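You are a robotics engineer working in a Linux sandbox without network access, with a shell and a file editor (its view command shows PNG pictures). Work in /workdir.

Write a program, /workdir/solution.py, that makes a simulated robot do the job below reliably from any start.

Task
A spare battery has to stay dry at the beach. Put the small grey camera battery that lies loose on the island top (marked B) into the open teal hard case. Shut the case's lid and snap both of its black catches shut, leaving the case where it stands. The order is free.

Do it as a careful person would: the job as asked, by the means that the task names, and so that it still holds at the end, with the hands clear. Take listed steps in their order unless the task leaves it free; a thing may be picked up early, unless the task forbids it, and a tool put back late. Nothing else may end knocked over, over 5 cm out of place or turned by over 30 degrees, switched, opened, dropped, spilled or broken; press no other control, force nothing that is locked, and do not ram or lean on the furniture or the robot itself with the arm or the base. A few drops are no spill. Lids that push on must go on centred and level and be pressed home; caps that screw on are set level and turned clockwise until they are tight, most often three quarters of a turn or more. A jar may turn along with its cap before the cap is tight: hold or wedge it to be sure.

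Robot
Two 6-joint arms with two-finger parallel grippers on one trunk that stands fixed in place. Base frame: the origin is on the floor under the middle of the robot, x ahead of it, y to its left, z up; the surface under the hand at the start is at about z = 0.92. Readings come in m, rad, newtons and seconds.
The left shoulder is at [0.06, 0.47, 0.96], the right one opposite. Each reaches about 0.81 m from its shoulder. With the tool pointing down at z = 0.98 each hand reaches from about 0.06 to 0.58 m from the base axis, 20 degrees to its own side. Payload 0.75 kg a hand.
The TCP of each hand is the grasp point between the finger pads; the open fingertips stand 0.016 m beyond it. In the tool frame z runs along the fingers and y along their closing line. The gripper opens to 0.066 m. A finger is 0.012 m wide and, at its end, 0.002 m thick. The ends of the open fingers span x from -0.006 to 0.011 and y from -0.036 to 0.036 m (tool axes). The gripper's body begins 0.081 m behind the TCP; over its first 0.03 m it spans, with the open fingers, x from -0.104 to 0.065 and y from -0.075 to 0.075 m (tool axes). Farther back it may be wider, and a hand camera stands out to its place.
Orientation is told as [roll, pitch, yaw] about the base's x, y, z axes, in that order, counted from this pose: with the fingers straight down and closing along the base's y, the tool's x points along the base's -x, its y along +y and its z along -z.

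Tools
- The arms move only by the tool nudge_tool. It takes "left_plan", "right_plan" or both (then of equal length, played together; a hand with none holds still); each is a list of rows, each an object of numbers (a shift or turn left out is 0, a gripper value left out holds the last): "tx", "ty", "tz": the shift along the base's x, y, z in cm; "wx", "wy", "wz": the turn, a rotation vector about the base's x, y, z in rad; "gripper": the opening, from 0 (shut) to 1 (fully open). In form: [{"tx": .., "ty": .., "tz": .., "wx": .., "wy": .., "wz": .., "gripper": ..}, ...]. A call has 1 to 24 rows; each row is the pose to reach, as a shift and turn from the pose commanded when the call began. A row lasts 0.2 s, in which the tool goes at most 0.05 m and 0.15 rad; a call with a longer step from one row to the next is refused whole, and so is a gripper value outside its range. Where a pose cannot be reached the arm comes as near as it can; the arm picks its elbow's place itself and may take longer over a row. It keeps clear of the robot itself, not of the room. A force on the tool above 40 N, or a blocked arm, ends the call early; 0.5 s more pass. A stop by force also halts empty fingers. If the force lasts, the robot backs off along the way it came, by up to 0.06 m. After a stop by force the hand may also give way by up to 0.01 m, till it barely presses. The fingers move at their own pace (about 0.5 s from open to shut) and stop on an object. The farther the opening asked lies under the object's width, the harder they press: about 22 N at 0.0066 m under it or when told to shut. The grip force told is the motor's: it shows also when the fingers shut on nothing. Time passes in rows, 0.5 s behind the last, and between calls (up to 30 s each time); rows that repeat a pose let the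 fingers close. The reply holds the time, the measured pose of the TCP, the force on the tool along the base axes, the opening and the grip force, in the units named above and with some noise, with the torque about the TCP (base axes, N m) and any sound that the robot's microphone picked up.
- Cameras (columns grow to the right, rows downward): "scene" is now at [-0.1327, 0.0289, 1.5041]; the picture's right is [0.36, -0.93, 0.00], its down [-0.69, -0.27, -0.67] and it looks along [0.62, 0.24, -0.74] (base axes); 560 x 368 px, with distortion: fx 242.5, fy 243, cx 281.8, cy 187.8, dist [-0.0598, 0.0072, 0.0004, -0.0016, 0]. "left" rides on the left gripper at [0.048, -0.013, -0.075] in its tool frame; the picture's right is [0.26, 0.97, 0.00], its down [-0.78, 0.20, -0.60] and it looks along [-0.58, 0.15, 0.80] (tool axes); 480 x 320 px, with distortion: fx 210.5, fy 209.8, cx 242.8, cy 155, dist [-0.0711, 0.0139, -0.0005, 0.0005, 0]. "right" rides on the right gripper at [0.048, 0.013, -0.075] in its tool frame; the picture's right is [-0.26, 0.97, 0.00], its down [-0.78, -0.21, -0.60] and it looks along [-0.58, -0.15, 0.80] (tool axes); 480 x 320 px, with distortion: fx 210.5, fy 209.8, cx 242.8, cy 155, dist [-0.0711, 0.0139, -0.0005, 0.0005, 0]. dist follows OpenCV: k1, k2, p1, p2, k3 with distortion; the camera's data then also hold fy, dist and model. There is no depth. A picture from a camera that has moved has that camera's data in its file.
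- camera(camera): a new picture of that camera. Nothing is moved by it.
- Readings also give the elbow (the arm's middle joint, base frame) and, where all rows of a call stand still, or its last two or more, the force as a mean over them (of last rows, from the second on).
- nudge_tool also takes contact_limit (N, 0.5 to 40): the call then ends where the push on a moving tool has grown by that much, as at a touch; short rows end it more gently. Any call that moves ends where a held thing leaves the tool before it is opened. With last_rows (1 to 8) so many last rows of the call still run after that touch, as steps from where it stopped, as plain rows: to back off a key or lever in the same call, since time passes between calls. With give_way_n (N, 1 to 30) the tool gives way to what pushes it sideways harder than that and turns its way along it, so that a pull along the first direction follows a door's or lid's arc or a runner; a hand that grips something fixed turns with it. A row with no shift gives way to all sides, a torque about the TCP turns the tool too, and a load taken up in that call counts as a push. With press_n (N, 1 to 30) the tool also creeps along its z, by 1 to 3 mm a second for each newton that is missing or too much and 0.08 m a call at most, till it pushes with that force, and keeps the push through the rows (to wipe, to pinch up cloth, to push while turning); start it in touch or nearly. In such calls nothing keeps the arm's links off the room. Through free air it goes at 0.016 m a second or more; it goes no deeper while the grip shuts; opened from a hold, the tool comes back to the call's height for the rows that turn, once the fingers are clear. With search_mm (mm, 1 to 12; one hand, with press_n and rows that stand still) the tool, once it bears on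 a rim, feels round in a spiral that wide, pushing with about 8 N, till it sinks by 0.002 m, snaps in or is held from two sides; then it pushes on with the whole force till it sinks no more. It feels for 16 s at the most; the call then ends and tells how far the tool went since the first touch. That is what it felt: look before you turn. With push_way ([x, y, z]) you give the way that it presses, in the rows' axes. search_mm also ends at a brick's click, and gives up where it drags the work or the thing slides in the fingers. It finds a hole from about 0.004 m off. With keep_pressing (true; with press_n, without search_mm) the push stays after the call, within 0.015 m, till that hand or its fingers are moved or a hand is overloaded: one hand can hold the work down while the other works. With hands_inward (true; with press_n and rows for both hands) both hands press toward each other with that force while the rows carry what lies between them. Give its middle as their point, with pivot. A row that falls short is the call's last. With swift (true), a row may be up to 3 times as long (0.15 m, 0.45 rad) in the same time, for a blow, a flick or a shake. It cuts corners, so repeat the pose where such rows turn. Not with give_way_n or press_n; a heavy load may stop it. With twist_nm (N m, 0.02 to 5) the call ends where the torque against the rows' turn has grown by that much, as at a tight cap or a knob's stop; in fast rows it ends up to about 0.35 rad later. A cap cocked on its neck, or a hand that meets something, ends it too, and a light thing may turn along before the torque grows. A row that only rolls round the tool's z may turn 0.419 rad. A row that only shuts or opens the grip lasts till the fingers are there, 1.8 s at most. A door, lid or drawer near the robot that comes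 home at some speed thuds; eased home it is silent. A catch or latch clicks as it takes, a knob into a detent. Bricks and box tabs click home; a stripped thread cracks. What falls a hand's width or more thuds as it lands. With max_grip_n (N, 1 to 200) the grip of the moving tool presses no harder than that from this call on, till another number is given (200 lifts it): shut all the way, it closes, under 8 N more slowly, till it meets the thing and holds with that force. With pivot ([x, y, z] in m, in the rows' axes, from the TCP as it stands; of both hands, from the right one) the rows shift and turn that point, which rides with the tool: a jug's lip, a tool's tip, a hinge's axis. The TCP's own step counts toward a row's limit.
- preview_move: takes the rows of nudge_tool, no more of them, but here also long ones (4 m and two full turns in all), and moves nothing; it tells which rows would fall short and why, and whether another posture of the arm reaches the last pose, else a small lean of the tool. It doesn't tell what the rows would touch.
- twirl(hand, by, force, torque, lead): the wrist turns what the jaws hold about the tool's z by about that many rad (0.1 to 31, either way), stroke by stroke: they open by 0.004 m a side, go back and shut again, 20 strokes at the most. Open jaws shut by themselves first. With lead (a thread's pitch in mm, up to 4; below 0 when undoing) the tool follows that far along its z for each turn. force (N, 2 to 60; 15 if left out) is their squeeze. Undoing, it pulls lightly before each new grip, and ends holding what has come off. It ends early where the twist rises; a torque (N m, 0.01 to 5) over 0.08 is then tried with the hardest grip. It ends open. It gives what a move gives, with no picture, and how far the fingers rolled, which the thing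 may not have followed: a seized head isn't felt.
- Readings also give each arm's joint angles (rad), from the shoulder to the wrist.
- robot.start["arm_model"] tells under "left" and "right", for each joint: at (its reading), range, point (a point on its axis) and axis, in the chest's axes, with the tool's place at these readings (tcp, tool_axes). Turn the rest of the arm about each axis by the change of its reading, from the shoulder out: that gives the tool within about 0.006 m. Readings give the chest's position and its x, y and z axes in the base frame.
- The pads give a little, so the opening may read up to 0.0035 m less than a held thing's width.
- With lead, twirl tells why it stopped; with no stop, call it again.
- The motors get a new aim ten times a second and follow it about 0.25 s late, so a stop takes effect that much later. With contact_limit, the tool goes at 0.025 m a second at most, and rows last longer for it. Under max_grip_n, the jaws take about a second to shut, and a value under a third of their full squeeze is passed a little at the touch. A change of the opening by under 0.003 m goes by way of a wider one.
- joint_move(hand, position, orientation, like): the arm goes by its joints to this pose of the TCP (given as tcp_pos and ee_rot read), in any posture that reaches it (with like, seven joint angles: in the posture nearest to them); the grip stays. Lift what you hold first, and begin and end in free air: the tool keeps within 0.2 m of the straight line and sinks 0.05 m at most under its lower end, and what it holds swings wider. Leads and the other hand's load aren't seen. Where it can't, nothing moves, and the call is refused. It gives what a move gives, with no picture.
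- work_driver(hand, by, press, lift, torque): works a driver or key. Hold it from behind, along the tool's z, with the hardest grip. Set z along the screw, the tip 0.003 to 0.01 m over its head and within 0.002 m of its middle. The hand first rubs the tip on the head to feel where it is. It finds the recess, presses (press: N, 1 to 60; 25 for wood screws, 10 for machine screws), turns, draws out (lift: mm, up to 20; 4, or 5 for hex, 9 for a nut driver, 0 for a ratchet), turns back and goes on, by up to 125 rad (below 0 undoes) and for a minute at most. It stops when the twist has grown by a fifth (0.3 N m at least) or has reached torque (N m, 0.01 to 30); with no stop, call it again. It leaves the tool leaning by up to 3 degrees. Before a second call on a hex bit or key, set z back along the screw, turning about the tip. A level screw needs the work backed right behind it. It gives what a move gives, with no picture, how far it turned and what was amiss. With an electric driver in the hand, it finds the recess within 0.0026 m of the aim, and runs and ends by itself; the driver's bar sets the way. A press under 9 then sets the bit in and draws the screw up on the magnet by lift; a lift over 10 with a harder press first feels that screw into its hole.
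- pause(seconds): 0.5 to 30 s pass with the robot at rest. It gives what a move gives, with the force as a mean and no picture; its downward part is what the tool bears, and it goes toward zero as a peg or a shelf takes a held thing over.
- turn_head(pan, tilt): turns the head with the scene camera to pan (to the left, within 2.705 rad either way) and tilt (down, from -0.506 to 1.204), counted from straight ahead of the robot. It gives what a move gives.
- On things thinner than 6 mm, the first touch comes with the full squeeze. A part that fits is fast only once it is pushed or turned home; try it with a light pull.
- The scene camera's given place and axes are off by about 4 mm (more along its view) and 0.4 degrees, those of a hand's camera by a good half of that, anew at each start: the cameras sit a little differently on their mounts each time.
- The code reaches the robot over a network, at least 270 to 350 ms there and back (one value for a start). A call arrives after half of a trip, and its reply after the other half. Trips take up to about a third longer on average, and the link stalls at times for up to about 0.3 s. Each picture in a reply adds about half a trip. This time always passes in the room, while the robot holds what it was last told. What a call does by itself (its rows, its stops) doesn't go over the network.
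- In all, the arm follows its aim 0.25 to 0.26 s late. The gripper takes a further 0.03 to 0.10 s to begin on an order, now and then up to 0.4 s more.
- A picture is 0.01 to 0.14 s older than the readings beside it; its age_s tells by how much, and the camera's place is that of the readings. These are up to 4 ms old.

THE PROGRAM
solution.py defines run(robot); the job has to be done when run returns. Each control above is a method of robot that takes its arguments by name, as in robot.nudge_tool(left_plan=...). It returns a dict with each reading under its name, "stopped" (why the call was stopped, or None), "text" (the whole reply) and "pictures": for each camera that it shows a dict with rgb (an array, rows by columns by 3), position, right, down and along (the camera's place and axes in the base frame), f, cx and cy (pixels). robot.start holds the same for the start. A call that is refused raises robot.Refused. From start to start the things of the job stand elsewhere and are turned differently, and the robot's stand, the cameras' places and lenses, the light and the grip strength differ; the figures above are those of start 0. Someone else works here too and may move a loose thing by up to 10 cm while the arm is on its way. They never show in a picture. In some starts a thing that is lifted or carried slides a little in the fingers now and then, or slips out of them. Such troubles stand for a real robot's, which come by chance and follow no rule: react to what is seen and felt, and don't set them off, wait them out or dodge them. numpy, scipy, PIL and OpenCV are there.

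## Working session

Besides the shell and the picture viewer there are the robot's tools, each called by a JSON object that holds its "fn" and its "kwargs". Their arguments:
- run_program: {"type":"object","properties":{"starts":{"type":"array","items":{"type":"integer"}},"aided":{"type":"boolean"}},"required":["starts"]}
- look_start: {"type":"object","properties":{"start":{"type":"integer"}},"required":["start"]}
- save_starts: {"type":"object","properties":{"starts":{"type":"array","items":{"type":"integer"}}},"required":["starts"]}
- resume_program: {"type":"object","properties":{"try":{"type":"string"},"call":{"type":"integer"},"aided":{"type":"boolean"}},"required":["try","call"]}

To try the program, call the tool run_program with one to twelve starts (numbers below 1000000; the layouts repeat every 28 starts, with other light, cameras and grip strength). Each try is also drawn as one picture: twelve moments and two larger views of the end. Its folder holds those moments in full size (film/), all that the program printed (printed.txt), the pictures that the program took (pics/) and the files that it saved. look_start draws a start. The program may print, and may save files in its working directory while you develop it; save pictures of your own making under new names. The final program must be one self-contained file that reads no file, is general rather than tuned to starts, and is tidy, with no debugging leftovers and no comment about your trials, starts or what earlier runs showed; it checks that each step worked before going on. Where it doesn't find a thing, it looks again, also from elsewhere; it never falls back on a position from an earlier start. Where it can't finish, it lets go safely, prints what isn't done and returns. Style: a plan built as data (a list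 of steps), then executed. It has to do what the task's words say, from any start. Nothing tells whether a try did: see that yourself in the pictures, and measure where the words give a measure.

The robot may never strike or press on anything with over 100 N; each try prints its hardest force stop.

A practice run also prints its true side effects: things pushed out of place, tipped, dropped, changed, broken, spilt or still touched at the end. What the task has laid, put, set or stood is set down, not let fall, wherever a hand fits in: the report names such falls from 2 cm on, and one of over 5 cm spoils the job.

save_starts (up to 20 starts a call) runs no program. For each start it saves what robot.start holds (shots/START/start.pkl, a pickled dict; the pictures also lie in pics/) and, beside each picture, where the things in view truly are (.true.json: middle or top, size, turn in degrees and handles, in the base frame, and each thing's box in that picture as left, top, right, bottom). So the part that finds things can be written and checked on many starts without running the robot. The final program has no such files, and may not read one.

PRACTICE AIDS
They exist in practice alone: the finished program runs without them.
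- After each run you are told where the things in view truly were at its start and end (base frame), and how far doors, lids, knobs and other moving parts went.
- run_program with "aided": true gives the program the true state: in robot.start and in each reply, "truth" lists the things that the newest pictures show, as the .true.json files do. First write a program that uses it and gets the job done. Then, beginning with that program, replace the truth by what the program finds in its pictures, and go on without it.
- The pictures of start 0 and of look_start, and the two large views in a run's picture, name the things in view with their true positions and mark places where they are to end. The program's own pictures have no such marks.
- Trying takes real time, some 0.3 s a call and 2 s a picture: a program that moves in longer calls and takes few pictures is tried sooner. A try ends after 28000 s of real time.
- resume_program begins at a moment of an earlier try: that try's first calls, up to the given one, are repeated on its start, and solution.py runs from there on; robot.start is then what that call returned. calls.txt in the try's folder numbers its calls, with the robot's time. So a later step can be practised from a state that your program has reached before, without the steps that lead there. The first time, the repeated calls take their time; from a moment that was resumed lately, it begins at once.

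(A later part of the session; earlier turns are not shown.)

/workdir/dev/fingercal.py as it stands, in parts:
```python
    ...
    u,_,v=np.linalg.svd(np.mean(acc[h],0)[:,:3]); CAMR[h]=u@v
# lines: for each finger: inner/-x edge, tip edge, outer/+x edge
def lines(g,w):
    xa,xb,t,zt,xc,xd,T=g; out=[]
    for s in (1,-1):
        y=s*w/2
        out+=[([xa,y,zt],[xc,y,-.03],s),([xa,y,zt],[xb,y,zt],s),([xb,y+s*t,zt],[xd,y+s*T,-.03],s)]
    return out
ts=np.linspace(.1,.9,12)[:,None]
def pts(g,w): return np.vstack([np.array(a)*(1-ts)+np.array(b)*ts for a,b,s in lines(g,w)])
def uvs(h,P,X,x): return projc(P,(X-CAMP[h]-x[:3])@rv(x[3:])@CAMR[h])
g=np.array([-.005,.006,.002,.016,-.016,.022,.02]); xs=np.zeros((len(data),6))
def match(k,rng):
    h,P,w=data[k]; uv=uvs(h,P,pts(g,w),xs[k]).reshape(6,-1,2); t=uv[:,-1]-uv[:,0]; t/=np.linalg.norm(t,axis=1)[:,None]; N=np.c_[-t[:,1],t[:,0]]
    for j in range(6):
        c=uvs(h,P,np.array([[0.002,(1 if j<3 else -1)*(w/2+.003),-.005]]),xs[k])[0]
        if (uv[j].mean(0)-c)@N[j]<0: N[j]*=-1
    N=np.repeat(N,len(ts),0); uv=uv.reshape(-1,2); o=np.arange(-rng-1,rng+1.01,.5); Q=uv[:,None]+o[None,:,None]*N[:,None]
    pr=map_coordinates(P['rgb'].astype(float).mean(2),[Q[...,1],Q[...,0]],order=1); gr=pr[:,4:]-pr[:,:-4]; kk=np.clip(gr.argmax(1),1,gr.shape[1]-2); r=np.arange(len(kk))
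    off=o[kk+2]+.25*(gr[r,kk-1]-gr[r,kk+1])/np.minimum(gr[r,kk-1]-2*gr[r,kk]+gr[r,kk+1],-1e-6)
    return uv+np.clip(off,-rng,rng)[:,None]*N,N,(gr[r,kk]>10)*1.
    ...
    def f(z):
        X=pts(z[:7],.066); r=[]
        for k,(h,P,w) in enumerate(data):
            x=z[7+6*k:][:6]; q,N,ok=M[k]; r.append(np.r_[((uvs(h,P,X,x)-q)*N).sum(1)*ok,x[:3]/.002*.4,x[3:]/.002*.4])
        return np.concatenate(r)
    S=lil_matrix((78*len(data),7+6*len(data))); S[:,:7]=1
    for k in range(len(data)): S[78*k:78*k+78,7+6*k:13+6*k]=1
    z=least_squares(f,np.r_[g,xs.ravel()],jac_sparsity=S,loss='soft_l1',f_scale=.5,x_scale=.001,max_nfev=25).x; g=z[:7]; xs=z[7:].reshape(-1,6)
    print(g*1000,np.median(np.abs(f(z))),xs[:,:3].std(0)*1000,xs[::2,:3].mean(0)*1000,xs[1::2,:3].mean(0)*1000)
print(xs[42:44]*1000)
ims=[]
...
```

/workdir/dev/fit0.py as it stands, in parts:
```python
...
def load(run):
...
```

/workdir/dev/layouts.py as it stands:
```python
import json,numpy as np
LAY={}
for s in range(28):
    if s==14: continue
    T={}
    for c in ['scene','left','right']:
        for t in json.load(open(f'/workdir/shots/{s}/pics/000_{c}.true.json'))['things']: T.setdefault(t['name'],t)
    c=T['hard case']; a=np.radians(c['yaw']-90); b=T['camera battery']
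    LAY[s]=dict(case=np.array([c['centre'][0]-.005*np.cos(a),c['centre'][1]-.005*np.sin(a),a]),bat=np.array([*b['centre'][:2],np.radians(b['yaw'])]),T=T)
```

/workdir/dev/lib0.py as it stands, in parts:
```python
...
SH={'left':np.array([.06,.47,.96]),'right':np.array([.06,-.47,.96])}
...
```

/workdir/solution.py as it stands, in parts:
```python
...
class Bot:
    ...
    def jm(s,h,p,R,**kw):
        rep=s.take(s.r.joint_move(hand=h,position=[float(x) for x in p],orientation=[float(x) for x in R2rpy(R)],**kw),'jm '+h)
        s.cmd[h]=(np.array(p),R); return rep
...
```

View /workdir/dev/m.png

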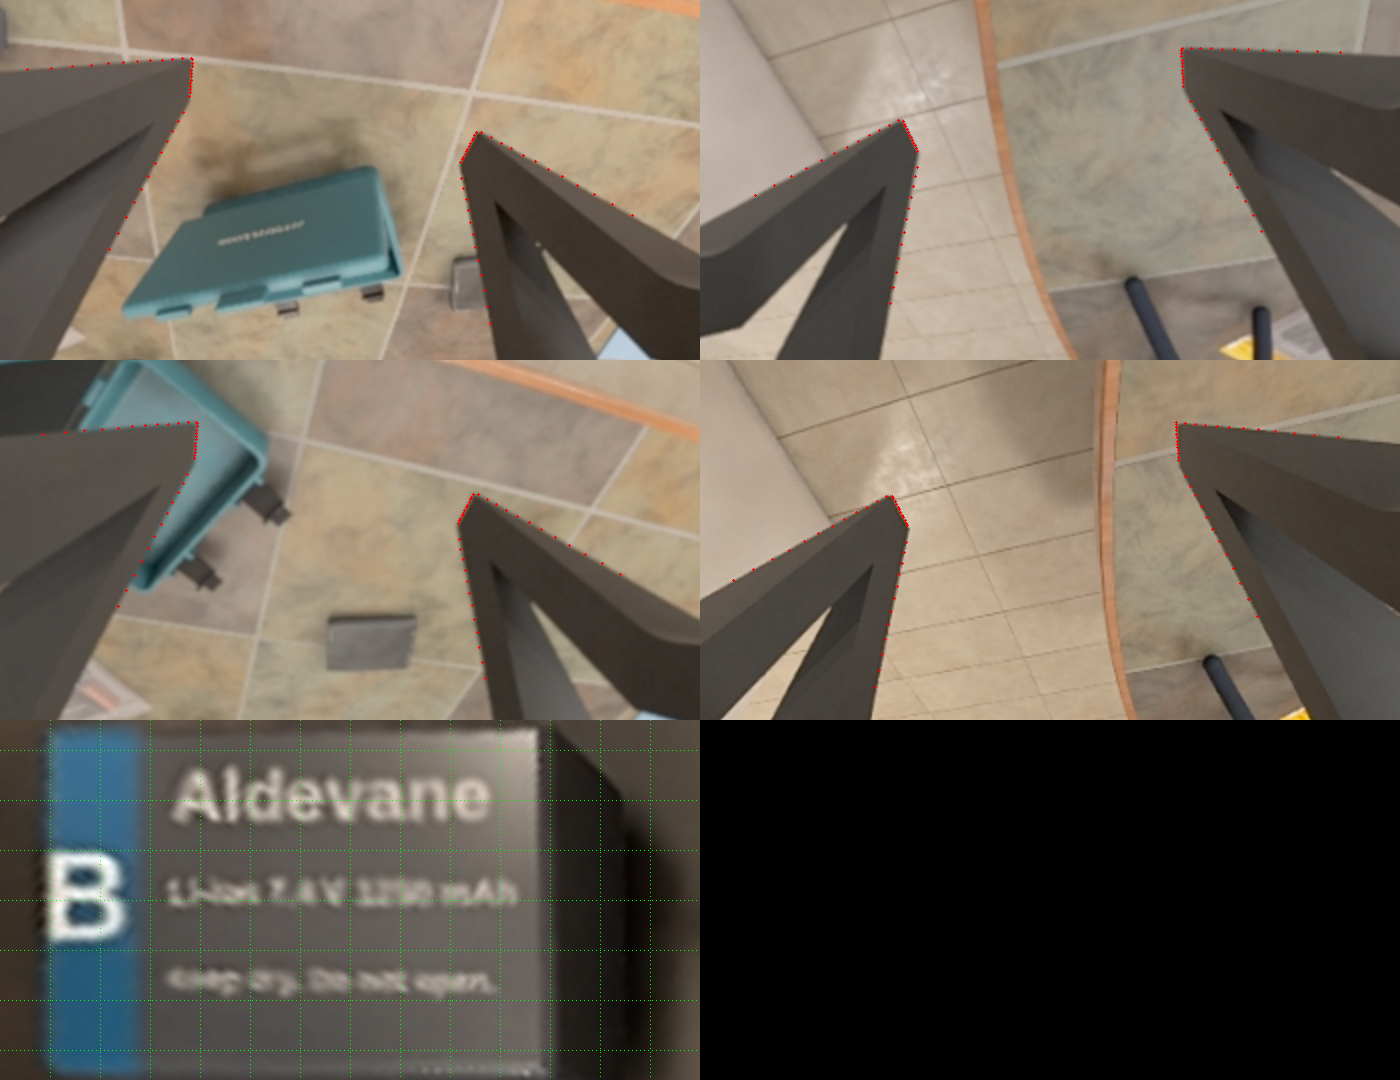

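```bash
cd /workdir; python3 - <<'E'
s=open('dev/fingercal.py').read()
a=s.index("def lines(g,w)"); e=s.index("ts=np.linspace")
s=s[:a]+'''def lines(g,w,m=1):
    out=[]
    for s,G in zip((1,-1),g.reshape(2,-1)):
        xa,xb,t,zt,xc,xd,T,yc,ya=G; s*=m; y=s*w/2
        out+=[([xa,y+s*ya,zt],[xc,y+s*yc,-.03],s),([xa,y+s*ya,zt],[xb,y+s*ya,zt],s),([xb,y+s*t,zt],[xd,y+s*T,-.03],s)]
    return out
'''+s[e:]
s=s.replace("def pts(g,w): return np.vstack([np.array(a)*(1-ts)+np.array(b)*ts for a,b,s in lines(g,w)])","def pts(g,w,h): return np.vstack([np.array(a)*(1-ts)+np.array(b)*ts for a,b,s in lines(g,w,1 if h=='right' else -1)])")
s=s.replace("pts(g,w)","pts(g,w,h)").replace("(1 if j<3 else -1)","(1 if (j<3)==(h=='right') else -1)")
s=s.replace("g=np.array([-.005,.006,.002,.016,-.016,.022,.02])","g=np.array([-.003,.009,.001,.016,-.012,.021,.018,0,0]*2); g0=g.copy()")
s=s.replace("X=pts(z[:7],.066); r=[]","X={h:pts(z[:18],.066,h) for h in SH}; r=[]").replace("uvs(h,P,X,x)-q","uvs(h,P,X[h],x)-q").replace("z[7+6*k:]","z[18+6*k:]").replace("return np.concatenate(r)","return np.concatenate(r+[(z[:18]-g0)/np.array([.002,.002,.001,.001,.005,.005,.005,.002,.0005]*2)])")
s=s.replace("S=lil_matrix((78*len(data),7+6*len(data))); S[:,:7]=1","S=lil_matrix((78*len(data)+18,18+6*len(data))); S[:,:18]=1").replace("7+6*k:13+6*k","18+6*k:24+6*k").replace("g=z[:7]; xs=z[7:]","g=z[:18]; xs=z[18:]")
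s=s.replace("# lines:","CAMP={'left':np.array([.0477,-.0127,-.0754]),'right':np.array([.0477,.0127,-.0754])}\n# lines:").replace("print(xs[42:44]*1000)","print(xs[42:44]*1000,xs[::2].mean(0)*1000,xs[1::2].mean(0)*1000,xs.std(0)*1000)").replace("max_nfev=25","max_nfev=60")
open('dev/fingercal.py','w').write(s)
E
time python3 dev/fingercal.py | tail -5
```

```text
  -0.0443] 0.07591098286285923 [1.9886 1.3203 3.0713] [ 0.2422  0.4503 -0.8059] [-0.4659 -0.2456  0.788 ]
[ -1.1818   9.0128   1.0665  15.6548 -14.9353  18.4958  19.694    3.605    0.0878  -1.3668   8.6496   0.9605  15.8434 -15.6556  18.411   18.6512   3.0445
  -0.0351] 0.0750211953319706 [1.9828 1.3218 3.0751] [ 0.2615  0.4739 -0.8282] [-0.4686 -0.2523  0.7696]
[[ 1.87    0.356  -1.2484 -1.3852  1.1146  0.9535]
 [-1.3555 -0.2041  4.4126  1.4621 -0.3711 -2.0096]] [ 0.2615  0.4739 -0.8282 -0.6938  0.1433 -0.7784] [-0.4686 -0.2523  0.7696 -0.7035 -0.1459 -0.4277] [1.9828 1.3218 3.0751 1.4633 1.1865 2.756 ]
real	0m21.511s
user	0m21.611s
sys	0m0.100s
```

```bash
cd /workdir; mkdir -p dev/src
cat > dev/src/a_geometry.py <<'E'
"""Put the spare camera battery into the hard case, shut the lid and snap both catches.

The case and the battery are found by fitting models of them to the pictures. Each move is
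chosen from many hand poses by reach and clearance, aimed with the hand's own camera, and
checked afterwards. Poses are 4 x 4 matrices in the base frame; units are m, rad and N.
"""
from dataclasses import dataclass, field
from itertools import product
from math import pi, radians

import cv2
import numpy as np
from scipy import ndimage
from scipy.optimize import minimize
from scipy.spatial import ConvexHull
from scipy.spatial.transform import Rotation

X, Y, Z = 0, 1, 2
TABLE = 0.92


class Setback(Exception):
    """A step did not go as planned; the message says how."""


# ---------------------------------------------------------------------------- geometry

def shift(x=0.0, y=0.0, z=0.0):
    """Pose of a plain shift; arrays give a stack of poses."""
    offset = np.stack(np.broadcast_arrays(x, y, z), axis=-1)
    pose = np.tile(np.eye(4), offset.shape[:-1] + (1, 1))
    pose[..., :3, 3] = offset
    return pose


def spin(axis, angle):
    """Pose of a turn about one axis; an array gives a stack of poses."""
    pose = np.tile(np.eye(4), np.shape(angle) + (1, 1))
    i, j = (axis + 1) % 3, (axis + 2) % 3
    pose[..., i, i] = pose[..., j, j] = np.cos(angle)
    pose[..., j, i] = np.sin(angle)
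    pose[..., i, j] = -np.sin(angle)
    return pose


def pose_of(rotation, position):
    pose = np.eye(4)
    pose[:3, :3], pose[:3, 3] = rotation, position
    return pose


def apply(pose, points):
    """Points (n, 3) carried by a pose or by each of a stack of poses."""
    return np.asarray(points) @ np.swapaxes(pose[..., :3, :3], -1, -2) + pose[..., None, :3, 3]


def unit(vectors):
    return vectors / (np.linalg.norm(vectors, axis=-1, keepdims=True) + 1e-12)


def grid(*values):
    """Every combination of the given values, as one array for each argument."""
    return np.array(list(product(*values)), dtype=float).T


def degrees_from(first, last, step):
    return np.radians(np.arange(first, last + 1e-6, step))


inverse = np.linalg.inv
FINGERS_DOWN = spin(Y, pi)


def leaning(heading, lean, roll=0.0):
    """Tool axes with the fingers leaning toward a heading, then rolled about themselves."""
    return spin(Z, heading) @ spin(Y, -lean) @ FINGERS_DOWN @ spin(Z, roll)


def ring(x0, x1, y0, y1, z, radius=0.0, inset=0.0):
    """Corners of a level rectangle, rounded if a radius is given."""
    middles = [(x1 - radius, y1 - radius), (x0 + radius, y1 - radius),
               (x0 + radius, y0 + radius), (x1 - radius, y0 + radius)]
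    arc = np.linspace(0, pi / 2, 4 if radius else 1)
    return np.array([(x + (radius - inset) * np.cos(a), y + (radius - inset) * np.sin(a), z)
                     for k, (x, y) in enumerate(middles) for a in arc + k * pi / 2])


def block(x0, x1, y0, y1, z0, z1):
    return [ring(x0, x1, y0, y1, z0), ring(x0, x1, y0, y1, z1)]


def edge_dots(rings, spacing):
    """Dots along the edges of a solid made of stacked rings, and the edges' directions."""
    edges = [pair for r in rings for pair in zip(r, np.roll(r, -1, axis=0))]
    edges += [pair for low, high in zip(rings, rings[1:]) for pair in zip(low, high)]
    dots, ways = [], []
    for a, b in edges:
        count = max(1, round(np.linalg.norm(b - a) / spacing))
        dots += [a + (b - a) * (k + 0.5) / count for k in range(count)]
        ways += [unit(b - a)] * count
    return np.array(dots), np.array(ways)


def skin(rings, spacing):
    """Corners and edge dots of a solid: the points that stand for it in clearance checks."""
    return np.vstack(rings + [edge_dots(rings, spacing)[0]])


class Piece:
    """A convex solid of one colour that rides on one link of a thing."""

    def __init__(self, link, colour, rings):
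        self.link, self.colour, self.corners = link, colour, np.vstack(rings)
        self.faces = np.unique(ConvexHull(self.corners).equations.round(7), axis=0)
        self.dots, self.ways = edge_dots(rings, 0.003)

    def first_hit(self, origin, rays):
        """How far each ray goes until it enters the piece; infinite where it misses."""
        slope = rays @ self.faces[:, :3].T + 1e-12
        reach = -(self.faces[:, :3] @ origin + self.faces[:, 3]) / slope
        enter = np.where(slope < 0, reach, 0.0).max(axis=1)
        leave = np.where(slope > 0, reach, np.inf).min(axis=1)
        return np.where(enter < leave, enter, np.inf)


def box_distance(points, pose, bounds):
    """Distance from points to a box (x0, x1, y0, y1, z0, z1) at a pose; below 0 inside."""
    local = (points - pose[:3, 3]) @ pose[:3, :3]
    beyond = np.maximum(np.array(bounds[::2]) - local, local - np.array(bounds[1::2]))
    return np.linalg.norm(np.maximum(beyond, 0), axis=-1) + np.minimum(beyond.max(axis=-1), 0)


E
cat > dev/src/b_models.py <<'E'
# ---------------------------------------------------------------------------- the things
# The case's own frame stands on the table under the tray's middle, with x toward the catches.

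NOTHING, TEAL, BLACK = 0, 1, 2
TRAY, LID = 0, 1
CATCHES = (2, 3)
CATCH_Y = {2: -0.055, 3: 0.055}
HINGE = shift(-0.068, 0, 0.05)
CATCH_PIVOT = shift(0.0705, 0, 0.028)
LID_LENGTH, LID_THICKNESS, LID_TOP = 0.132, 0.015, 0.065
TRAY_FLOOR = 0.004
CATCH_LENGTH, CATCH_BACK = 0.046, 0.007
OPEN_LID, OPEN_CATCH = radians(100), radians(80)

CASE_PIECES = [
    Piece(TRAY, TEAL, [ring(-0.0646, 0.0646, -0.0996, 0.0996, z, 0.012, inset)
                       for z, inset in ((0, 0.003), (0.003, 0), (0.049, 0))]),
    Piece(LID, TEAL, [ring(0.003, LID_LENGTH, -0.0996, 0.0996, z, 0.005, inset)
                      for z, inset in ((0.002, 0), (0.012, 0), (0.0142, 0.002))]),
    Piece(LID, BLACK, block(0.0084, 0.1255, -0.094, 0.094, 0.0014, 0.004)),
    Piece(LID, TEAL, block(0.13, 0.147, -0.018, 0.018, 0.005, 0.010))]
for _link, _y in CATCH_Y.items():
    CASE_PIECES += [
        Piece(LID, TEAL, block(0.13, 0.139, _y - 0.013, _y + 0.013, 0.001, 0.007)),
        Piece(TRAY, TEAL, block(0.06, 0.075, _y - 0.020, _y - 0.015, 0.022, 0.034)),
        Piece(TRAY, TEAL, block(0.06, 0.075, _y + 0.015, _y + 0.020, 0.022, 0.034)),
        Piece(_link, BLACK, block(0.003, 0.0065, -0.014, 0.014, -0.003, 0.0335)),
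        Piece(_link, BLACK, block(-0.0045, 0.0065, -0.014, 0.014, 0.0302, 0.0335)),
        Piece(_link, BLACK, block(0.0035, 0.0065, -0.010, 0.010, 0.0335, CATCH_LENGTH))]

CASE_BOXES = {
    TRAY: [(-0.067, -0.060, -0.1, 0.1, 0, 0.05), (0.060, 0.065, -0.1, 0.1, 0, 0.05),
           (-0.065, 0.065, -0.1, -0.095, 0, 0.05), (-0.065, 0.065, 0.095, 0.1, 0, 0.05)],
    LID: [(0, LID_LENGTH, -0.1, 0.1, 0, LID_THICKNESS), (0.13, 0.139, -0.068, 0.068, 0, 0.007),
          (0.13, 0.147, -0.018, 0.018, 0.005, 0.010)],
    **{link: [(-0.004, CATCH_BACK, -0.014, 0.014, -0.003, CATCH_LENGTH)] for link in CATCHES}}

BATTERY_SIZE = np.array([0.052, 0.036, 0.018])


@dataclass
class Case:
    """Where the case stands (x, y, heading) and the angles of its lid and two catches."""
    values: np.ndarray

    @property
    def pose(self):
        return shift(*self.values[:2], TABLE) @ spin(Z, self.values[2])

    def angle(self, link):
        return self.values[2 + link]

    def with_angle(self, link, angle):
        values = self.values.copy()
        values[2 + link] = angle
        return Case(values)

    def links(self):
        tray = self.pose
        return [tray, tray @ HINGE @ spin(Y, -self.angle(LID))] + [
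            tray @ shift(y=CATCH_Y[link]) @ CATCH_PIVOT @ spin(Y, self.angle(link))
            for link in CATCHES]

    def boxes(self, without=()):
        return [(pose, bounds) for link, pose in enumerate(self.links())
                if link not in without for bounds in CASE_BOXES[link]]


# ---------------------------------------------------------------------------- the robot's body

UPPER_ARM, FOREARM, WRIST_TO_TCP, ELBOW_BEND = 0.3059, 0.3, 0.1997, 0.196
JOINT_LOW = np.array([-2.0, -1.7, 0.45, -2.9, 0.2, -2.9])
JOINT_HIGH = np.array([2.0, 1.15, 2.9, 2.9, 2.14, 2.9])
FULL_OPENING = 0.066
TIP = np.array([0.0037, 0.0, 0.0157])


def tool_pose(shoulder, joints):
    """The tool's pose at these joint angles (waist to wrist roll, counted as on the right arm)."""
    waist, upper, elbow, twist, wrist, roll = np.moveaxis(joints, -1, 0)
    return (shift(*shoulder) @ spin(Z, waist) @ spin(Y, upper + ELBOW_BEND) @ shift(z=UPPER_ARM)
            @ spin(Y, elbow - ELBOW_BEND) @ shift(z=FOREARM) @ spin(Z, twist) @ spin(Y, wrist)
            @ spin(Z, roll) @ shift(z=WRIST_TO_TCP))


def joint_angles(shoulder, pose):
    """The elbow-up joint angles for a tool pose; out of reach, those of the stretched arm."""
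    to_wrist = pose[..., :3, 3] - WRIST_TO_TCP * pose[..., :3, 2] - shoulder
    x, y, z = np.moveaxis(to_wrist, -1, 0)
    cosine = (x * x + y * y + z * z - UPPER_ARM ** 2 - FOREARM ** 2) / (2 * UPPER_ARM * FOREARM)
    bend, waist = np.arccos(np.clip(cosine, -1, 1)), np.arctan2(y, x)
    upper = np.arctan2(np.hypot(x, y), z) - np.arctan2(FOREARM * np.sin(bend),
                                                       UPPER_ARM + FOREARM * np.cos(bend))
    rest = spin(Y, -upper - bend) @ spin(Z, -waist) @ pose
    return np.stack([waist, upper - ELBOW_BEND, bend + ELBOW_BEND,
                     np.arctan2(rest[..., 1, 2], rest[..., 0, 2]),
                     np.arccos(np.clip(rest[..., 2, 2], -1, 1)),
                     np.arctan2(rest[..., 2, 1], -rest[..., 2, 0])], axis=-1)


def arm_balls(shoulder, joints):
    """Middles of the balls, ARM_RADIUS wide, that stand for the upper arm and the forearm."""
    waist, upper, elbow = np.moveaxis(joints, -1, 0)[:3]
    root = shift(*shoulder) @ spin(Z, waist) @ spin(Y, upper + ELBOW_BEND)
    bent = root @ shift(z=UPPER_ARM) @ spin(Y, elbow - ELBOW_BEND)
    return np.concatenate([apply(root, np.outer([0.2, 0.25], [0, 0, 1])),
                           apply(bent, np.outer(np.linspace(0, FOREARM, 11), [0, 0, 1]))], axis=-2)


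ARM_RADIUS = 0.035


def finger_rings(opening, side):
    """Cross sections of one finger in the tool frame, from its tip to its root."""
    sections = ((0.0157, -0.0013, 0.0088, 0, 0.0015), (-0.06, -0.0245, 0.026, 0.005, 0.032),
                (-0.081, -0.022, 0.022, 0.003, 0.03))
    return [ring(x0, x1, side * (opening / 2 + y0), side * (opening / 2 + y1), z)
            for z, x0, x1, y0, y1 in sections]


def finger_points(opening):
    return np.vstack([skin(finger_rings(opening, side), 0.012) for side in (1, -1)])


def palm_points(camera):
    """Rail, motor, wrist link, the mount on the tool's -x side, and the hand camera."""
    blocks = (block(-0.023, 0.023, -0.075, 0.075, -0.111, -0.081),
              block(-0.04, 0.022, -0.035, 0.035, -0.2, -0.111),
              [ring(-0.112, -0.06, -0.025, 0.025, -0.104), ring(-0.1, -0.04, -0.025, 0.025, -0.15)])
    housing = apply(camera, skin(block(-0.011, 0.011, -0.011, 0.011, -0.022, 0), 0.02))
    return np.vstack([skin(rings, 0.025) for rings in blocks] + [housing])


E
cat > dev/src/c_vision.py <<'E'
# ---------------------------------------------------------------------------- pictures

class Picture:
    """A camera's picture, freed of distortion, with the pose that the camera was said to have."""

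    def __init__(self, data):
        height, width = data["rgb"].shape[:2]
        lens = np.array([[data["f"], 0, data["cx"]], [0, data.get("fy", data["f"]), data["cy"]],
                         [0, 0, 1]])
        self.f, self.middle = 0.96 * data["f"], np.array([data["cx"], data["cy"]])
        pinhole = np.array([[self.f, 0, data["cx"]], [0, self.f, data["cy"]], [0, 0, 1]])
        maps = cv2.initUndistortRectifyMap(lens, np.array(data.get("dist", np.zeros(5)), float),
                                           None, pinhole, (width, height), cv2.CV_32FC1)
        self.rgb = cv2.remap(np.ascontiguousarray(data["rgb"]), *maps, cv2.INTER_CUBIC,
                             borderMode=cv2.BORDER_REPLICATE).astype(np.float32)
        self.clear = ((maps[0] > 1) & (maps[0] < width - 2)
                      & (maps[1] > 1) & (maps[1] < height - 2))
        axes = np.array([data["right"], data["down"], data["along"]]).T
        self.pose = pose_of(Rotation.from_matrix(axes).as_matrix(), data["position"])

        red, green, blue = np.moveaxis(self.rgb, -1, 0)
        self.grey = (red + green + blue) / 3
        total = 3 * self.grey + 30
        self.cyan = np.minimum(green, blue) - red
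        self.cool = (blue - red) / total
        self.blue = np.minimum(blue - green, blue - red) / total
        self.teal = (self.cyan / total > 0.03) & (self.blue < 0.02 + 0.3 * self.cyan / total)

    def project(self, points, pose=None):
        """Pixels of points, as seen from the camera's pose or from the given ones."""
        local = apply(inverse(self.pose if pose is None else pose), points)
        return self.middle + self.f * local[..., :2] / np.maximum(local[..., 2:], 1e-3)

    def on_level(self, pixels, height):
        """Where the rays through pixels meet a level plane."""
        rays = np.c_[(np.atleast_2d(pixels) - self.middle) / self.f, np.ones(np.size(pixels) // 2)]
        rays = rays @ self.pose[:3, :3].T
        reach = (height - self.pose[2, 3]) / np.minimum(rays[:, 2:], -1e-3)
        return self.pose[:3, 3] + reach * rays

    def shape_of(self, points):
        """Mask of the convex solid with these corners."""
        mask = np.zeros(self.grey.shape, np.uint8)
        corners = np.clip(self.project(points), -4000, 4000)
        cv2.fillConvexPoly(mask, cv2.convexHull(np.round(corners * 8).astype(np.int32)), 1, shift=3)
        return mask > 0

    def hide(self, points, pixels=3):
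        """Leave out what lies behind the convex solid with these corners."""
        self.clear &= ~ndimage.binary_dilation(self.shape_of(points), iterations=pixels)

    def shows(self, pixels):
        return sample(self.clear.astype(np.float32), pixels, "constant") > 0.99


def sample(image, pixels, mode="nearest"):
    return ndimage.map_coordinates(image, [pixels[..., 1], pixels[..., 0]], order=1, mode=mode)


def find_edges(image, pixels, normals, reach):
    """The steepest fall of the image along each normal: its offset in pixels, and its size."""
    steps = np.arange(-reach - 1, reach + 1.01, 0.5)
    profile = sample(image, pixels[:, None] + steps[:, None] * normals[:, None])
    fall = profile[:, :-4] - profile[:, 4:]
    peak = (fall * (1 - 0.4 * np.abs(steps[2:-2]) / reach)).argmax(axis=1)
    inner = np.clip(peak, 1, fall.shape[1] - 2)
    before, top, after = (fall[np.arange(len(fall)), inner + k] for k in (-1, 0, 1))
    fine = np.clip(0.25 * (before - after) / np.minimum(before - 2 * top + after, -1e-6), -.5, .5)
    return steps[inner + 2] + fine, np.where(peak == inner, top, 0.0)


def solve(misfit, values, prior, spread, noise):
    """Values that make the misfits small without straying from a prior, and their covariance."""
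    weight_of_prior = inverse(spread)
    for _ in range(3):
        errors = misfit(values)
        slopes = np.stack([(misfit(values + step) - errors) / 1e-5
                           for step in 1e-5 * np.eye(len(values))], axis=1)
        weights = min(1.0, 40 / len(errors)) / (noise ** 2 + errors ** 2)
        certainty = weight_of_prior + slopes.T @ (weights[:, None] * slopes)
        values = values - np.linalg.solve(certainty, slopes.T @ (weights * errors)
                                          + weight_of_prior @ (values - prior))
    return values, inverse(certainty)


def moved(values):
    """Pose of a small shift (first three values) and turn (last three)."""
    return pose_of(Rotation.from_rotvec(values[3:]).as_matrix(), values[:3])


def camera_on_hand(pictures, nominal):
    """Where a hand camera really sits, from the edges of the open fingers in its pictures."""
    along = np.linspace(0.1, 0.9, 12)[:, None]
    dots, ways, inward = [], [], []
    for side in (1, -1):
        chain = np.array([(-0.0153, 0.0033, -0.03), (-0.0013, 0, 0.0157), (0.0088, 0, 0.0157),
                          (0.0088, 0.001, 0.0157), (0.0185, 0.0192, -0.03)])
        chain = (chain + [0, FULL_OPENING / 2, 0]) * [1, side, 1]
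        for a, b in zip(chain[[0, 1, 3]], chain[[1, 2, 4]]):
            dots.append(a + along * (b - a))
            ways.append(np.tile(unit(b - a), (len(along), 1)))
            inward.append(np.tile(chain.mean(axis=0), (len(along), 1)))
    dots, ways, inward = np.vstack(dots), np.vstack(ways), np.vstack(inward)
    lens, dark = pictures[0], -np.mean([np.log(p.grey + 10) for p in pictures], axis=0)
    values, spread = np.zeros(6), np.diag(np.r_[0.002, 0.002, 0.003, 0.002, 0.002, 0.003] ** 2)
    for reach in (16, 10, 6, 4, 3, 2):
        camera = nominal @ moved(values)
        pixels = lens.project(dots, camera)
        normals = unit(lens.project(dots + 1e-4 * ways, camera) - pixels)[:, ::-1] * [1, -1]
        normals *= np.sign(np.sum(normals * (pixels - lens.project(inward, camera)), 1))[:, None]
        offset, fall = find_edges(dark, pixels, normals, reach)
        seen, found = fall > 0.1, pixels + offset[:, None] * normals
        if seen.mean() < 0.5:
            return nominal
        values, _ = solve(lambda v: np.sum((lens.project(dots, nominal @ moved(v)) - found)
                                           * normals, axis=1)[seen],
                          values, np.zeros(6), spread, reach / 6)
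    return nominal @ moved(values)


# ---------------------------------------------------------------------------- seeing the case

DOT_LINK = np.concatenate([[piece.link] * len(piece.dots) for piece in CASE_PIECES])
DOTS = np.vstack([piece.dots for piece in CASE_PIECES])
DOT_WAYS = np.vstack([piece.ways for piece in CASE_PIECES])


def case_dots(case, which, nudge=0.0):
    links = np.array(case.links())[DOT_LINK[which]]
    local = DOTS[which] + nudge * DOT_WAYS[which]
    return np.einsum("nij,nj->ni", links[:, :3, :3], local) + links[:, :3, 3]


def cast(case, eye, rays):
    """Colour and distance of what each ray meets first on the case."""
    links = case.links()
    reach = np.array([piece.first_hit(apply(inverse(links[piece.link]), [eye])[0],
                                      rays @ links[piece.link][:3, :3]) for piece in CASE_PIECES])
    colours = np.array([piece.colour for piece in CASE_PIECES])[reach.argmin(axis=0)]
    return np.where(np.isfinite(reach.min(axis=0)), colours, NOTHING), reach.min(axis=0)


class Outline:
    """The dots of the case's model at which a picture should change colour."""

    def __init__(self, picture, case, links=(TRAY, LID) + CATCHES):
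        which, eye = np.flatnonzero(np.isin(DOT_LINK, links)), picture.pose[:3, 3]
        which = which[picture.shows(picture.project(case_dots(case, which)))]
        dots, ahead = case_dots(case, which), case_dots(case, which, 1e-4)
        distance, rays = np.linalg.norm(dots - eye, axis=1), unit(dots - eye)
        across = unit(np.cross(rays, ahead - dots))
        sides = [cast(case, eye, rays + across * pixels / picture.f)
                 for pixels in (0.02, -0.02, 1.5, -1.5)]
        (one, reach_one), (other, reach_other), (far_one, _), (far_other, _) = sides
        keep = ((one != other) & (one == far_one) & (other == far_other)
                & (np.abs(np.minimum(reach_one, reach_other) - distance) < 0.0015))
        self.is_teal = ((one == TEAL) | (other == TEAL))[keep]
        outward = np.where(other[keep] == np.where(self.is_teal, TEAL, BLACK), 1, -1)
        self.picture, self.which, self.pixels = picture, which[keep], picture.project(dots[keep])
        normals = unit(picture.project(ahead[keep]) - self.pixels)[:, ::-1] * [1, -1]
        sideways = picture.project((dots + 1e-4 * across)[keep]) - self.pixels
        self.normals = normals * (outward * np.sign(np.sum(normals * sideways, axis=1)))[:, None]

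    def match(self, reach):
        """How far off the picture's edges lie from the dots, and at which dots there is one."""
        teal = find_edges(self.picture.cyan, self.pixels, self.normals, reach)
        black = find_edges(-self.picture.grey, self.pixels, self.normals, reach)
        found = np.where(self.is_teal, teal[1] > 4, black[1] > 8)
        return np.where(self.is_teal, teal[0], black[0]), found

    def agreement(self):
        offset, found = self.match(3)
        return found & (np.abs(offset) < 1.3)


def teal_shape(picture, case):
    """Mask of where the case should look teal."""
    tray, lid = case.links()[:2]
    mask = picture.shape_of(apply(lid, CASE_PIECES[1].corners))
    if apply(inverse(lid), [picture.pose[:3, 3]])[0, Z] < 0:
        mask &= ~picture.shape_of(apply(lid, CASE_PIECES[2].corners))
    return (mask | picture.shape_of(apply(tray, CASE_PIECES[0].corners))) & picture.clear


def overlap(mask, other):
    return np.count_nonzero(mask & other) / max(1, np.count_nonzero(mask | other))


def teal_patch(picture):
    """The largest patch of teal that lies over the part of the table within reach."""
    labels, count = ndimage.label(ndimage.binary_dilation(picture.teal, iterations=3))
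    best = np.zeros_like(picture.teal)
    for label in 1 + np.argsort(-np.bincount(labels.ravel(), minlength=count + 1)[1:])[:6]:
        patch = picture.teal & picture.clear & (labels == label)
        if patch.sum() > max(150, best.sum()):
            x, y, _ = picture.on_level(np.argwhere(patch).mean(axis=0)[::-1], TABLE + 0.05)[0]
            if 0.1 < x < 0.95 and abs(y) < 0.65:
                best = patch
    return best


def rough_cases(picture, headings, lid_angles, catch_angles):
    """Stands of the case, best first, at which its model covers the picture's teal patch."""
    patch = teal_patch(picture)
    if not patch.any():
        return []
    middle = picture.on_level(np.argwhere(patch).mean(axis=0)[::-1], TABLE + 0.05)[0, :2]
    scored = []
    for heading, lid in product(headings, lid_angles):
        case = Case(np.r_[middle, heading, lid, catch_angles])
        for _ in range(2):
            drawn = cv2.moments(teal_shape(picture, case).astype(np.uint8), True)
            pixel = np.array([drawn["m10"], drawn["m01"]]) / max(drawn["m00"], 1)
            case.values[:2] += middle - picture.on_level(pixel, TABLE + 0.05)[0, :2]
        scored.append((overlap(teal_shape(picture, case), patch), case))
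    return [case for _, case in sorted(scored, key=lambda pair: -pair[0])]


def teal_offset(picture, case, reach):
    """The shift in pixels that lays the case's model best on the picture's teal."""
    seen = np.where(picture.clear, picture.teal - 0.5, 0).astype(np.float32)
    drawn = teal_shape(picture, case).astype(np.float32)
    score = cv2.matchTemplate(np.pad(seen, reach), drawn, cv2.TM_CCORR)
    rows, columns = np.indices(score.shape) - reach
    score -= 0.05 * drawn.sum() * (rows ** 2 + columns ** 2) / reach ** 2
    return np.array(cv2.minMaxLoc(score)[3], float) - reach


def fit_case(picture, camera_at, prior, spread, reaches):
    """Fit the case's six values, followed by those that place the camera, to a picture.

    Returns the values, their covariance and the share of the outline that the picture bears out.
    """
    values, covariance = prior.copy(), spread
    for count, reach in enumerate(reaches):
        picture.pose = camera_at(values[6:])
        case = Case(values[:6])
        outline = Outline(picture, case)
        offset, found = outline.match(reach)
        if count == 0:
            offset, found = outline.normals @ teal_offset(picture, case, reach), outline.is_teal
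        elif reach > 3:
            found &= outline.is_teal
        if found.sum() < 30:
            return prior, spread, 0.0
        which, normals = outline.which[found], outline.normals[found]
        edges = outline.pixels[found] + offset[found, None] * normals

        def misfit(v):
            pixels = picture.project(case_dots(Case(v[:6]), which), camera_at(v[6:]))
            return np.sum((pixels - edges) * normals, axis=1)

        values, covariance = solve(misfit, values, prior, spread, max(0.4, reach / 6))
    picture.pose = camera_at(values[6:])
    outline = Outline(picture, Case(values[:6]))
    return values, covariance, outline.agreement()[outline.is_teal].mean()


def catch_angle(picture, case, link):
    """The angle at which a catch's outline agrees best with the picture; None if none does."""
    angles, scores = degrees_from(0, 80, 4), []
    for angle in angles:
        agrees = Outline(picture, case.with_angle(link, angle), [link]).agreement()
        scores.append(agrees.sum() / (len(agrees) + 8))
    scores = ndimage.gaussian_filter1d(scores, 0.7, mode="nearest")
    return angles[scores.argmax()] if scores.max() > 0.45 else None


# ---------------------------------------------------------------------------- seeing the battery

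def label_pattern(blur):
    """Points on and around the battery's top, with how blue and how bright each should look."""
    y, x = np.mgrid[-28:28.1:0.5, -36:36.1:0.5]

    def patch(x0, x1, y0, y1):
        return 1.0 * ((x >= x0) & (x <= x1) & (y >= y0) & (y <= y1))

    letter = patch(-25, -17.5, -4, 5)
    cool = 0.3 * patch(-25, 25, -17, 17) + 0.7 * patch(-25, -16, -17, 17) - 0.5 * letter
    bright = (letter + 0.6 * patch(-13, 19, 8, 12.5) + 0.35 * patch(-13, 22, -0.5, 2.3)
              + 0.35 * patch(-13, 20, -9.5, -6.7))
    step = max(2, int(1.5e3 * blur))
    cool, bright = (ndimage.gaussian_filter(image, 2e3 * blur)[::step, ::step].ravel()
                    for image in (cool, bright))
    points = 1e-3 * np.stack([x, y, 0 * x], axis=-1)[::step, ::step].reshape(-1, 3)
    return points, cool, bright


def likeness(seen, pattern, trend):
    """Correlation of sampled values with a pattern, after a smooth trend is taken from both."""
    basis = np.linalg.qr(trend)[0]
    seen, pattern = (values - values @ basis @ basis.T for values in (seen, pattern))
    return unit(seen) @ unit(pattern)


def find_label(picture, wanted, level, free_level):
    """Pose of the battery's top face, by its label, and how well it matches (1 at best).

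    Only places for which wanted(point) holds are tried. With free_level the face's height is
    taken from the label's size in the picture.
    """
    blue = ndimage.gaussian_filter(picture.blue, 1.0)
    peaks = ((blue == ndimage.maximum_filter(blue, 7)) & picture.clear
             & (blue > ndimage.uniform_filter(blue, 31) + 0.02))
    pixels = np.argwhere(peaks)[np.argsort(-blue[peaks])][:, ::-1]
    spots = [spot for spot in picture.on_level(pixels, level) if wanted(spot)]
    best, best_score = None, 0.0
    for spot in spots[:12]:
        eye = picture.pose[:3, 3]
        points, cool, bright = label_pattern(max(0.0009, np.linalg.norm(spot - eye) / picture.f))
        face = (np.abs(points[:, X]) < 0.0235) & (np.abs(points[:, Y]) < 0.0155)
        plane = np.c_[np.ones(len(points)), points[:, :2]]

        def top(x, y, heading, depth=0.0):
            place = spot + np.stack(np.broadcast_arrays(x, y, 0.0), axis=-1) / 1e3
            place = place + unit(spot - eye) * depth / 3e2
            return shift(*np.moveaxis(place, -1, 0)) @ spin(Z, heading / 30)

        def score(poses):
            pixels = picture.project(apply(poses, points))
            return (0.6 * likeness(sample(picture.cool, pixels), cool, plane[:, :1])
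                    + 0.4 * likeness(sample(picture.grey, pixels)[..., face], bright[face],
                                     plane[face]))

        heading, aside = grid(degrees_from(0, 352, 8), np.arange(-14, 15, 3.5))
        tries = np.stack([20.5 * np.cos(heading) - aside * np.sin(heading),
                          20.5 * np.sin(heading) + aside * np.cos(heading), 30 * heading])
        rough = score(top(*tries))
        if rough.max() < 0.6 * best_score:
            continue
        start = np.r_[tries[:, rough.argmax()], [0.0] * free_level]
        simplex = np.vstack([start, start + 2 * np.eye(len(start))])
        result = minimize(lambda v: 0.002 * np.sum(v[3:] ** 2) - score(top(*v)), start,
                          method="Nelder-Mead",
                          options={"initial_simplex": simplex, "xatol": 0.05, "fatol": 1e-4})
        if -result.fun > best_score:
            best, best_score = top(*result.x), -result.fun
    return best, best_score


E
cat > dev/tv.py <<'E'
import glob,sys,pickle,time
for f in sorted(glob.glob('/workdir/dev/src/[a-c]_*.py')): exec(open(f).read())
exec(open('/workdir/dev/layouts.py').read())
sys.path.insert(0,'/workdir/dev'); from mont import mont,prep
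np.set_printoptions(precision=1,suppress=True,linewidth=170)
wrap=lambda a:(a+pi)%(2*pi)-pi
E
cat > /tmp/t.py <<'E'
exec(open('dev/tv.py').read())
for s,l in LAY.items():
    d=pickle.load(open(f'shots/{s}/start.pkl','rb')); t=time.time()
    P=Picture(d['pictures']['scene']); p0=P.pose.copy()
    res=[]
    for c in rough_cases(P,degrees_from(0,350,10),[OPEN_LID],[OPEN_CATCH]*2)[:3]:
        v,_,q=fit_case(P,lambda v:shift(z=v[0])@p0,np.r_[c.values,0],np.diag(np.r_[.02,.02,.2,.1,.05,.05,.003]**2),(6,6,4,3,2,2)); P.pose=p0
        res.append((q,v))
    q,v=max(res,key=lambda r:r[0]); t1=time.time()
    b,sc=find_label(P,lambda p:.1<p[0]<.85 and abs(p[1])<.6,TABLE+.018,False)
    print(s,'q %.2f'%q,(v[:2]-l['case'][:2])*1000,np.degrees([wrap(v[2]-l['case'][2]),*v[3:6]]),'%.1f'%(v[6]*1e3),'| bat %.2f'%sc,(b[:2,3]-l['bat'][:2])*1000,round(np.degrees(wrap(np.arctan2(b[1,0],b[0,0])-l['bat'][2]))),'%.1f %.1f'%(t1-t,time.time()-t1),end=' ')
    for h in ('left','right'):
        Ph=Picture(d['pictures'][h]); tool=pose_of(Rotation.from_euler('xyz',d[h+'_ee_rot']).as_matrix(),d[h+'_tcp_pos'])@FINGERS_DOWN
        nom=inverse(tool)@Ph.pose; print((camera_on_hand([Ph],nom)-nom)[:3,3]*1000,end='')
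    print()
E
python3 /tmp/t.py
```

```text
0 q 0.98 [4.1 5.5] [ -0.4 100.4  80.   80. ] -1.6 | bat 0.83 [4.6 0.7] -1 0.6 0.3 [-1.7  1.2  4.9][-1.2 -0.1 -1.5]
1 q 0.83 [ 6.  -4.7] [ -0.3 100.8  81.2  80.8] 4.0 | bat 0.87 [-2. -5.] -1 0.5 0.4 [ 0.8  0.5 -3.1][0.1 1.  1.4]
2 q 0.88 [3.2 6.4] [ -0.2 103.4  80.8  81. ] -6.9 | bat 0.83 [9.8 4.4] -1 0.6 0.4 [-2.3 -0.5  3.2][-3.4 -2.6  0.5]
3 q 1.00 [3.9 1.9] [  0.5 100.5  80.1  80.6] -3.8 | bat 0.82 [ 6.6 -1.9] -3 0.5 0.3 [ 2.1  2.8 -4. ][ 1.1 -2.7 -0.4]
4 q 0.95 [9.9 1.5] [ -0.4 100.5  80.6  81.1] 4.6 | bat 0.83 [3.3 2. ] 0 0.6 0.4 [0.8 2.7 5.1][-1.3  1.  -0.6]
5 q 0.96 [-1.7  0.9] [  0.6 101.5  80.7  81.6] 1.3 | bat 0.53 [  91.1 -309.9] 153 0.6 0.5 [-1.7  1.6  0.6][ 2.5 -1.2  2. ]
6 q 0.95 [6.5 6.1] [  0.1 100.5  80.7  81.9] 0.4 | bat 0.85 [4.  5.8] 1 0.6 0.5 [-0.6 -1.3  3.1][0.1 1.  2.2]
7 q 0.95 [-0.   0.5] [  0.5 100.8  80.6  81.3] -1.4 | bat 0.82 [-0.7  0.3] 3 0.6 0.3 [-3.3  0.2 -0.5][-2.9 -3.5  1.9]
8 q 0.99 [ 0.5 -1.6] [ -0.1 100.7  81.2  80.2] -2.7 | bat 0.87 [ 2.4 -3.2] -1 0.6 0.4 [-1.2  0.8  1.2][-2.5 -0.1  2.3]
9 q 0.90 [ 9.1 -4.1] [ -0.1 100.4  80.2  79.6] -2.8 | bat 0.78 [12.  -7.8] -2 0.6 0.2 [ 3.5  0.7 -4.5][-2.2 -1.4  4.9]
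10 q 0.96 [0.6 4.7] [  0.2 101.5  80.5  80.5] 3.5 | bat 0.79 [-1.9  6.2] -2 0.6 0.3 [0.9 0.7 1.1][ 0.5 -0.5  3.1]
11 q 0.99 [ 7.3 -4.1] [ -0.1 100.   80.5  80.8] 2.0 | bat 0.87 [ 7.  -5.6] -1 0.6 0.5 [0.  1.  2.5][ 1.2  2.7 -4.8]
12 q 1.00 [ 1.4 -5.6] [ -0.5 100.5  80.4  80.7] 5.4 | bat 0.81 [-8.5 -2.9] -2 0.6 0.6 [ 1.5  2.2 -2.1][-0.3 -1.1  1.3]
13 q 0.89 [ 8.4 -0.8] [  0.2 101.3  81.1  80.8] -1.2 | bat 0.87 [10.6 -1.6] 0 0.6 0.3 [-0.6 -0.2  2. ][ 0.8 -0.6  4.5]
15 q 0.97 [9.  9.1] [  0.2 100.5  80.2  80.9] 1.0 | bat 0.56 [158.6 466.3] -103 0.6 0.4 [ 2.3  1.6 -0.3][ 0.9 -0.   1.3]
16 q 0.85 [0.4 5.3] [ -0.3 102.2  80.9  81. ] -1.5 | bat 0.86 [0.1 2.9] -1 0.6 0.3 [ 3.5  0.6 -2.8][ 2.1  0.4 -6.7]
17 q 0.82 [ 6.1 -9.1] [  0.2 100.8  80.5  79.8] 2.4 | bat 0.84 [ 1.9 -9.3] 0 0.6 0.4 [ 3.2  2.5 -5. ][-5.1 -0.4  2.3]
18 q 0.94 [ 0.3 -1.2] [  0.3 101.2  81.   80.3] 1.4 | bat 0.84 [-3.7 -0.4] 0 0.6 0.3 [-0.7 -1.8  1.9][0.4 2.2 3.4]
19 q 0.84 [ 5.4 -0.8] [ -0.1 100.8  81.4  81.3] -1.8 | bat 0.81 [ 6.9 -3.7] 1 0.6 0.4 [-0.  -0.2  1.1][ 0.8 -1.  -0.2]
20 q 1.00 [1.3 2.3] [ -0.2 100.3  81.4  81.5] 3.7 | bat 0.86 [-4.2  2.4] 0 0.6 0.4 [-2.4  1.   2.2][ 0.7 -1.  -2.6]
21 q 0.86 [ 9.1 -5.1] [  0.6 101.2  80.8  80.6] 4.8 | bat 0.51 [ 181.4 -219.2] 38 0.6 0.7 [ 1.3  0.1 -5.1][ 0.4 -1.7  1.8]
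22 q 0.96 [0.8 7.7] [ -0.3 101.4  80.4  81.6] -2.3 | bat 0.80 [0.5 5.8] -1 0.6 0.5 [ 1.5  0.3 -0.1][-0.9 -0.3  4.5]
23 q 0.95 [ 8.8 -1.5] [  0.7 101.   81.2  80.9] 5.0 | bat 0.82 [ 2.6 -2. ] 1 0.6 0.3 [ 3.6  2.3 -2.5][ 1.5  1.2 -2.2]
24 q 0.95 [-1.7 -2.4] [ -0.  100.4  81.2  81.3] 3.5 | bat 0.84 [-6.7 -1. ] -1 0.6 0.5 [ 1.2  0.4 -0.3][-3.9  0.4  4.2]
25 q 0.97 [-3.  -0.5] [  0.8 101.8  81.   81.3] 0.9 | bat 0.83 [-4.7 -1.3] 1 0.6 0.3 [-4.9 -0.4  3.8][-0.4  0.8  3.8]
26 q 1.00 [ 2.3 -0.2] [ -0.4 100.9  80.9  79.8] 0.7 | bat 0.84 [ 1.8 -0.6] 1 0.6 0.3 [-0.6  1.4  6.1][-1.5 -1.7  2.3]
27 q 0.93 [ 5.5 -2.4] [  0.5 100.8  81.   81. ] 0.6 | bat 0.87 [ 4.7 -2.6] -1 0.6 0.5 [-0.3  1.3  0.8][ 1.  -2.9 -0.1]
```

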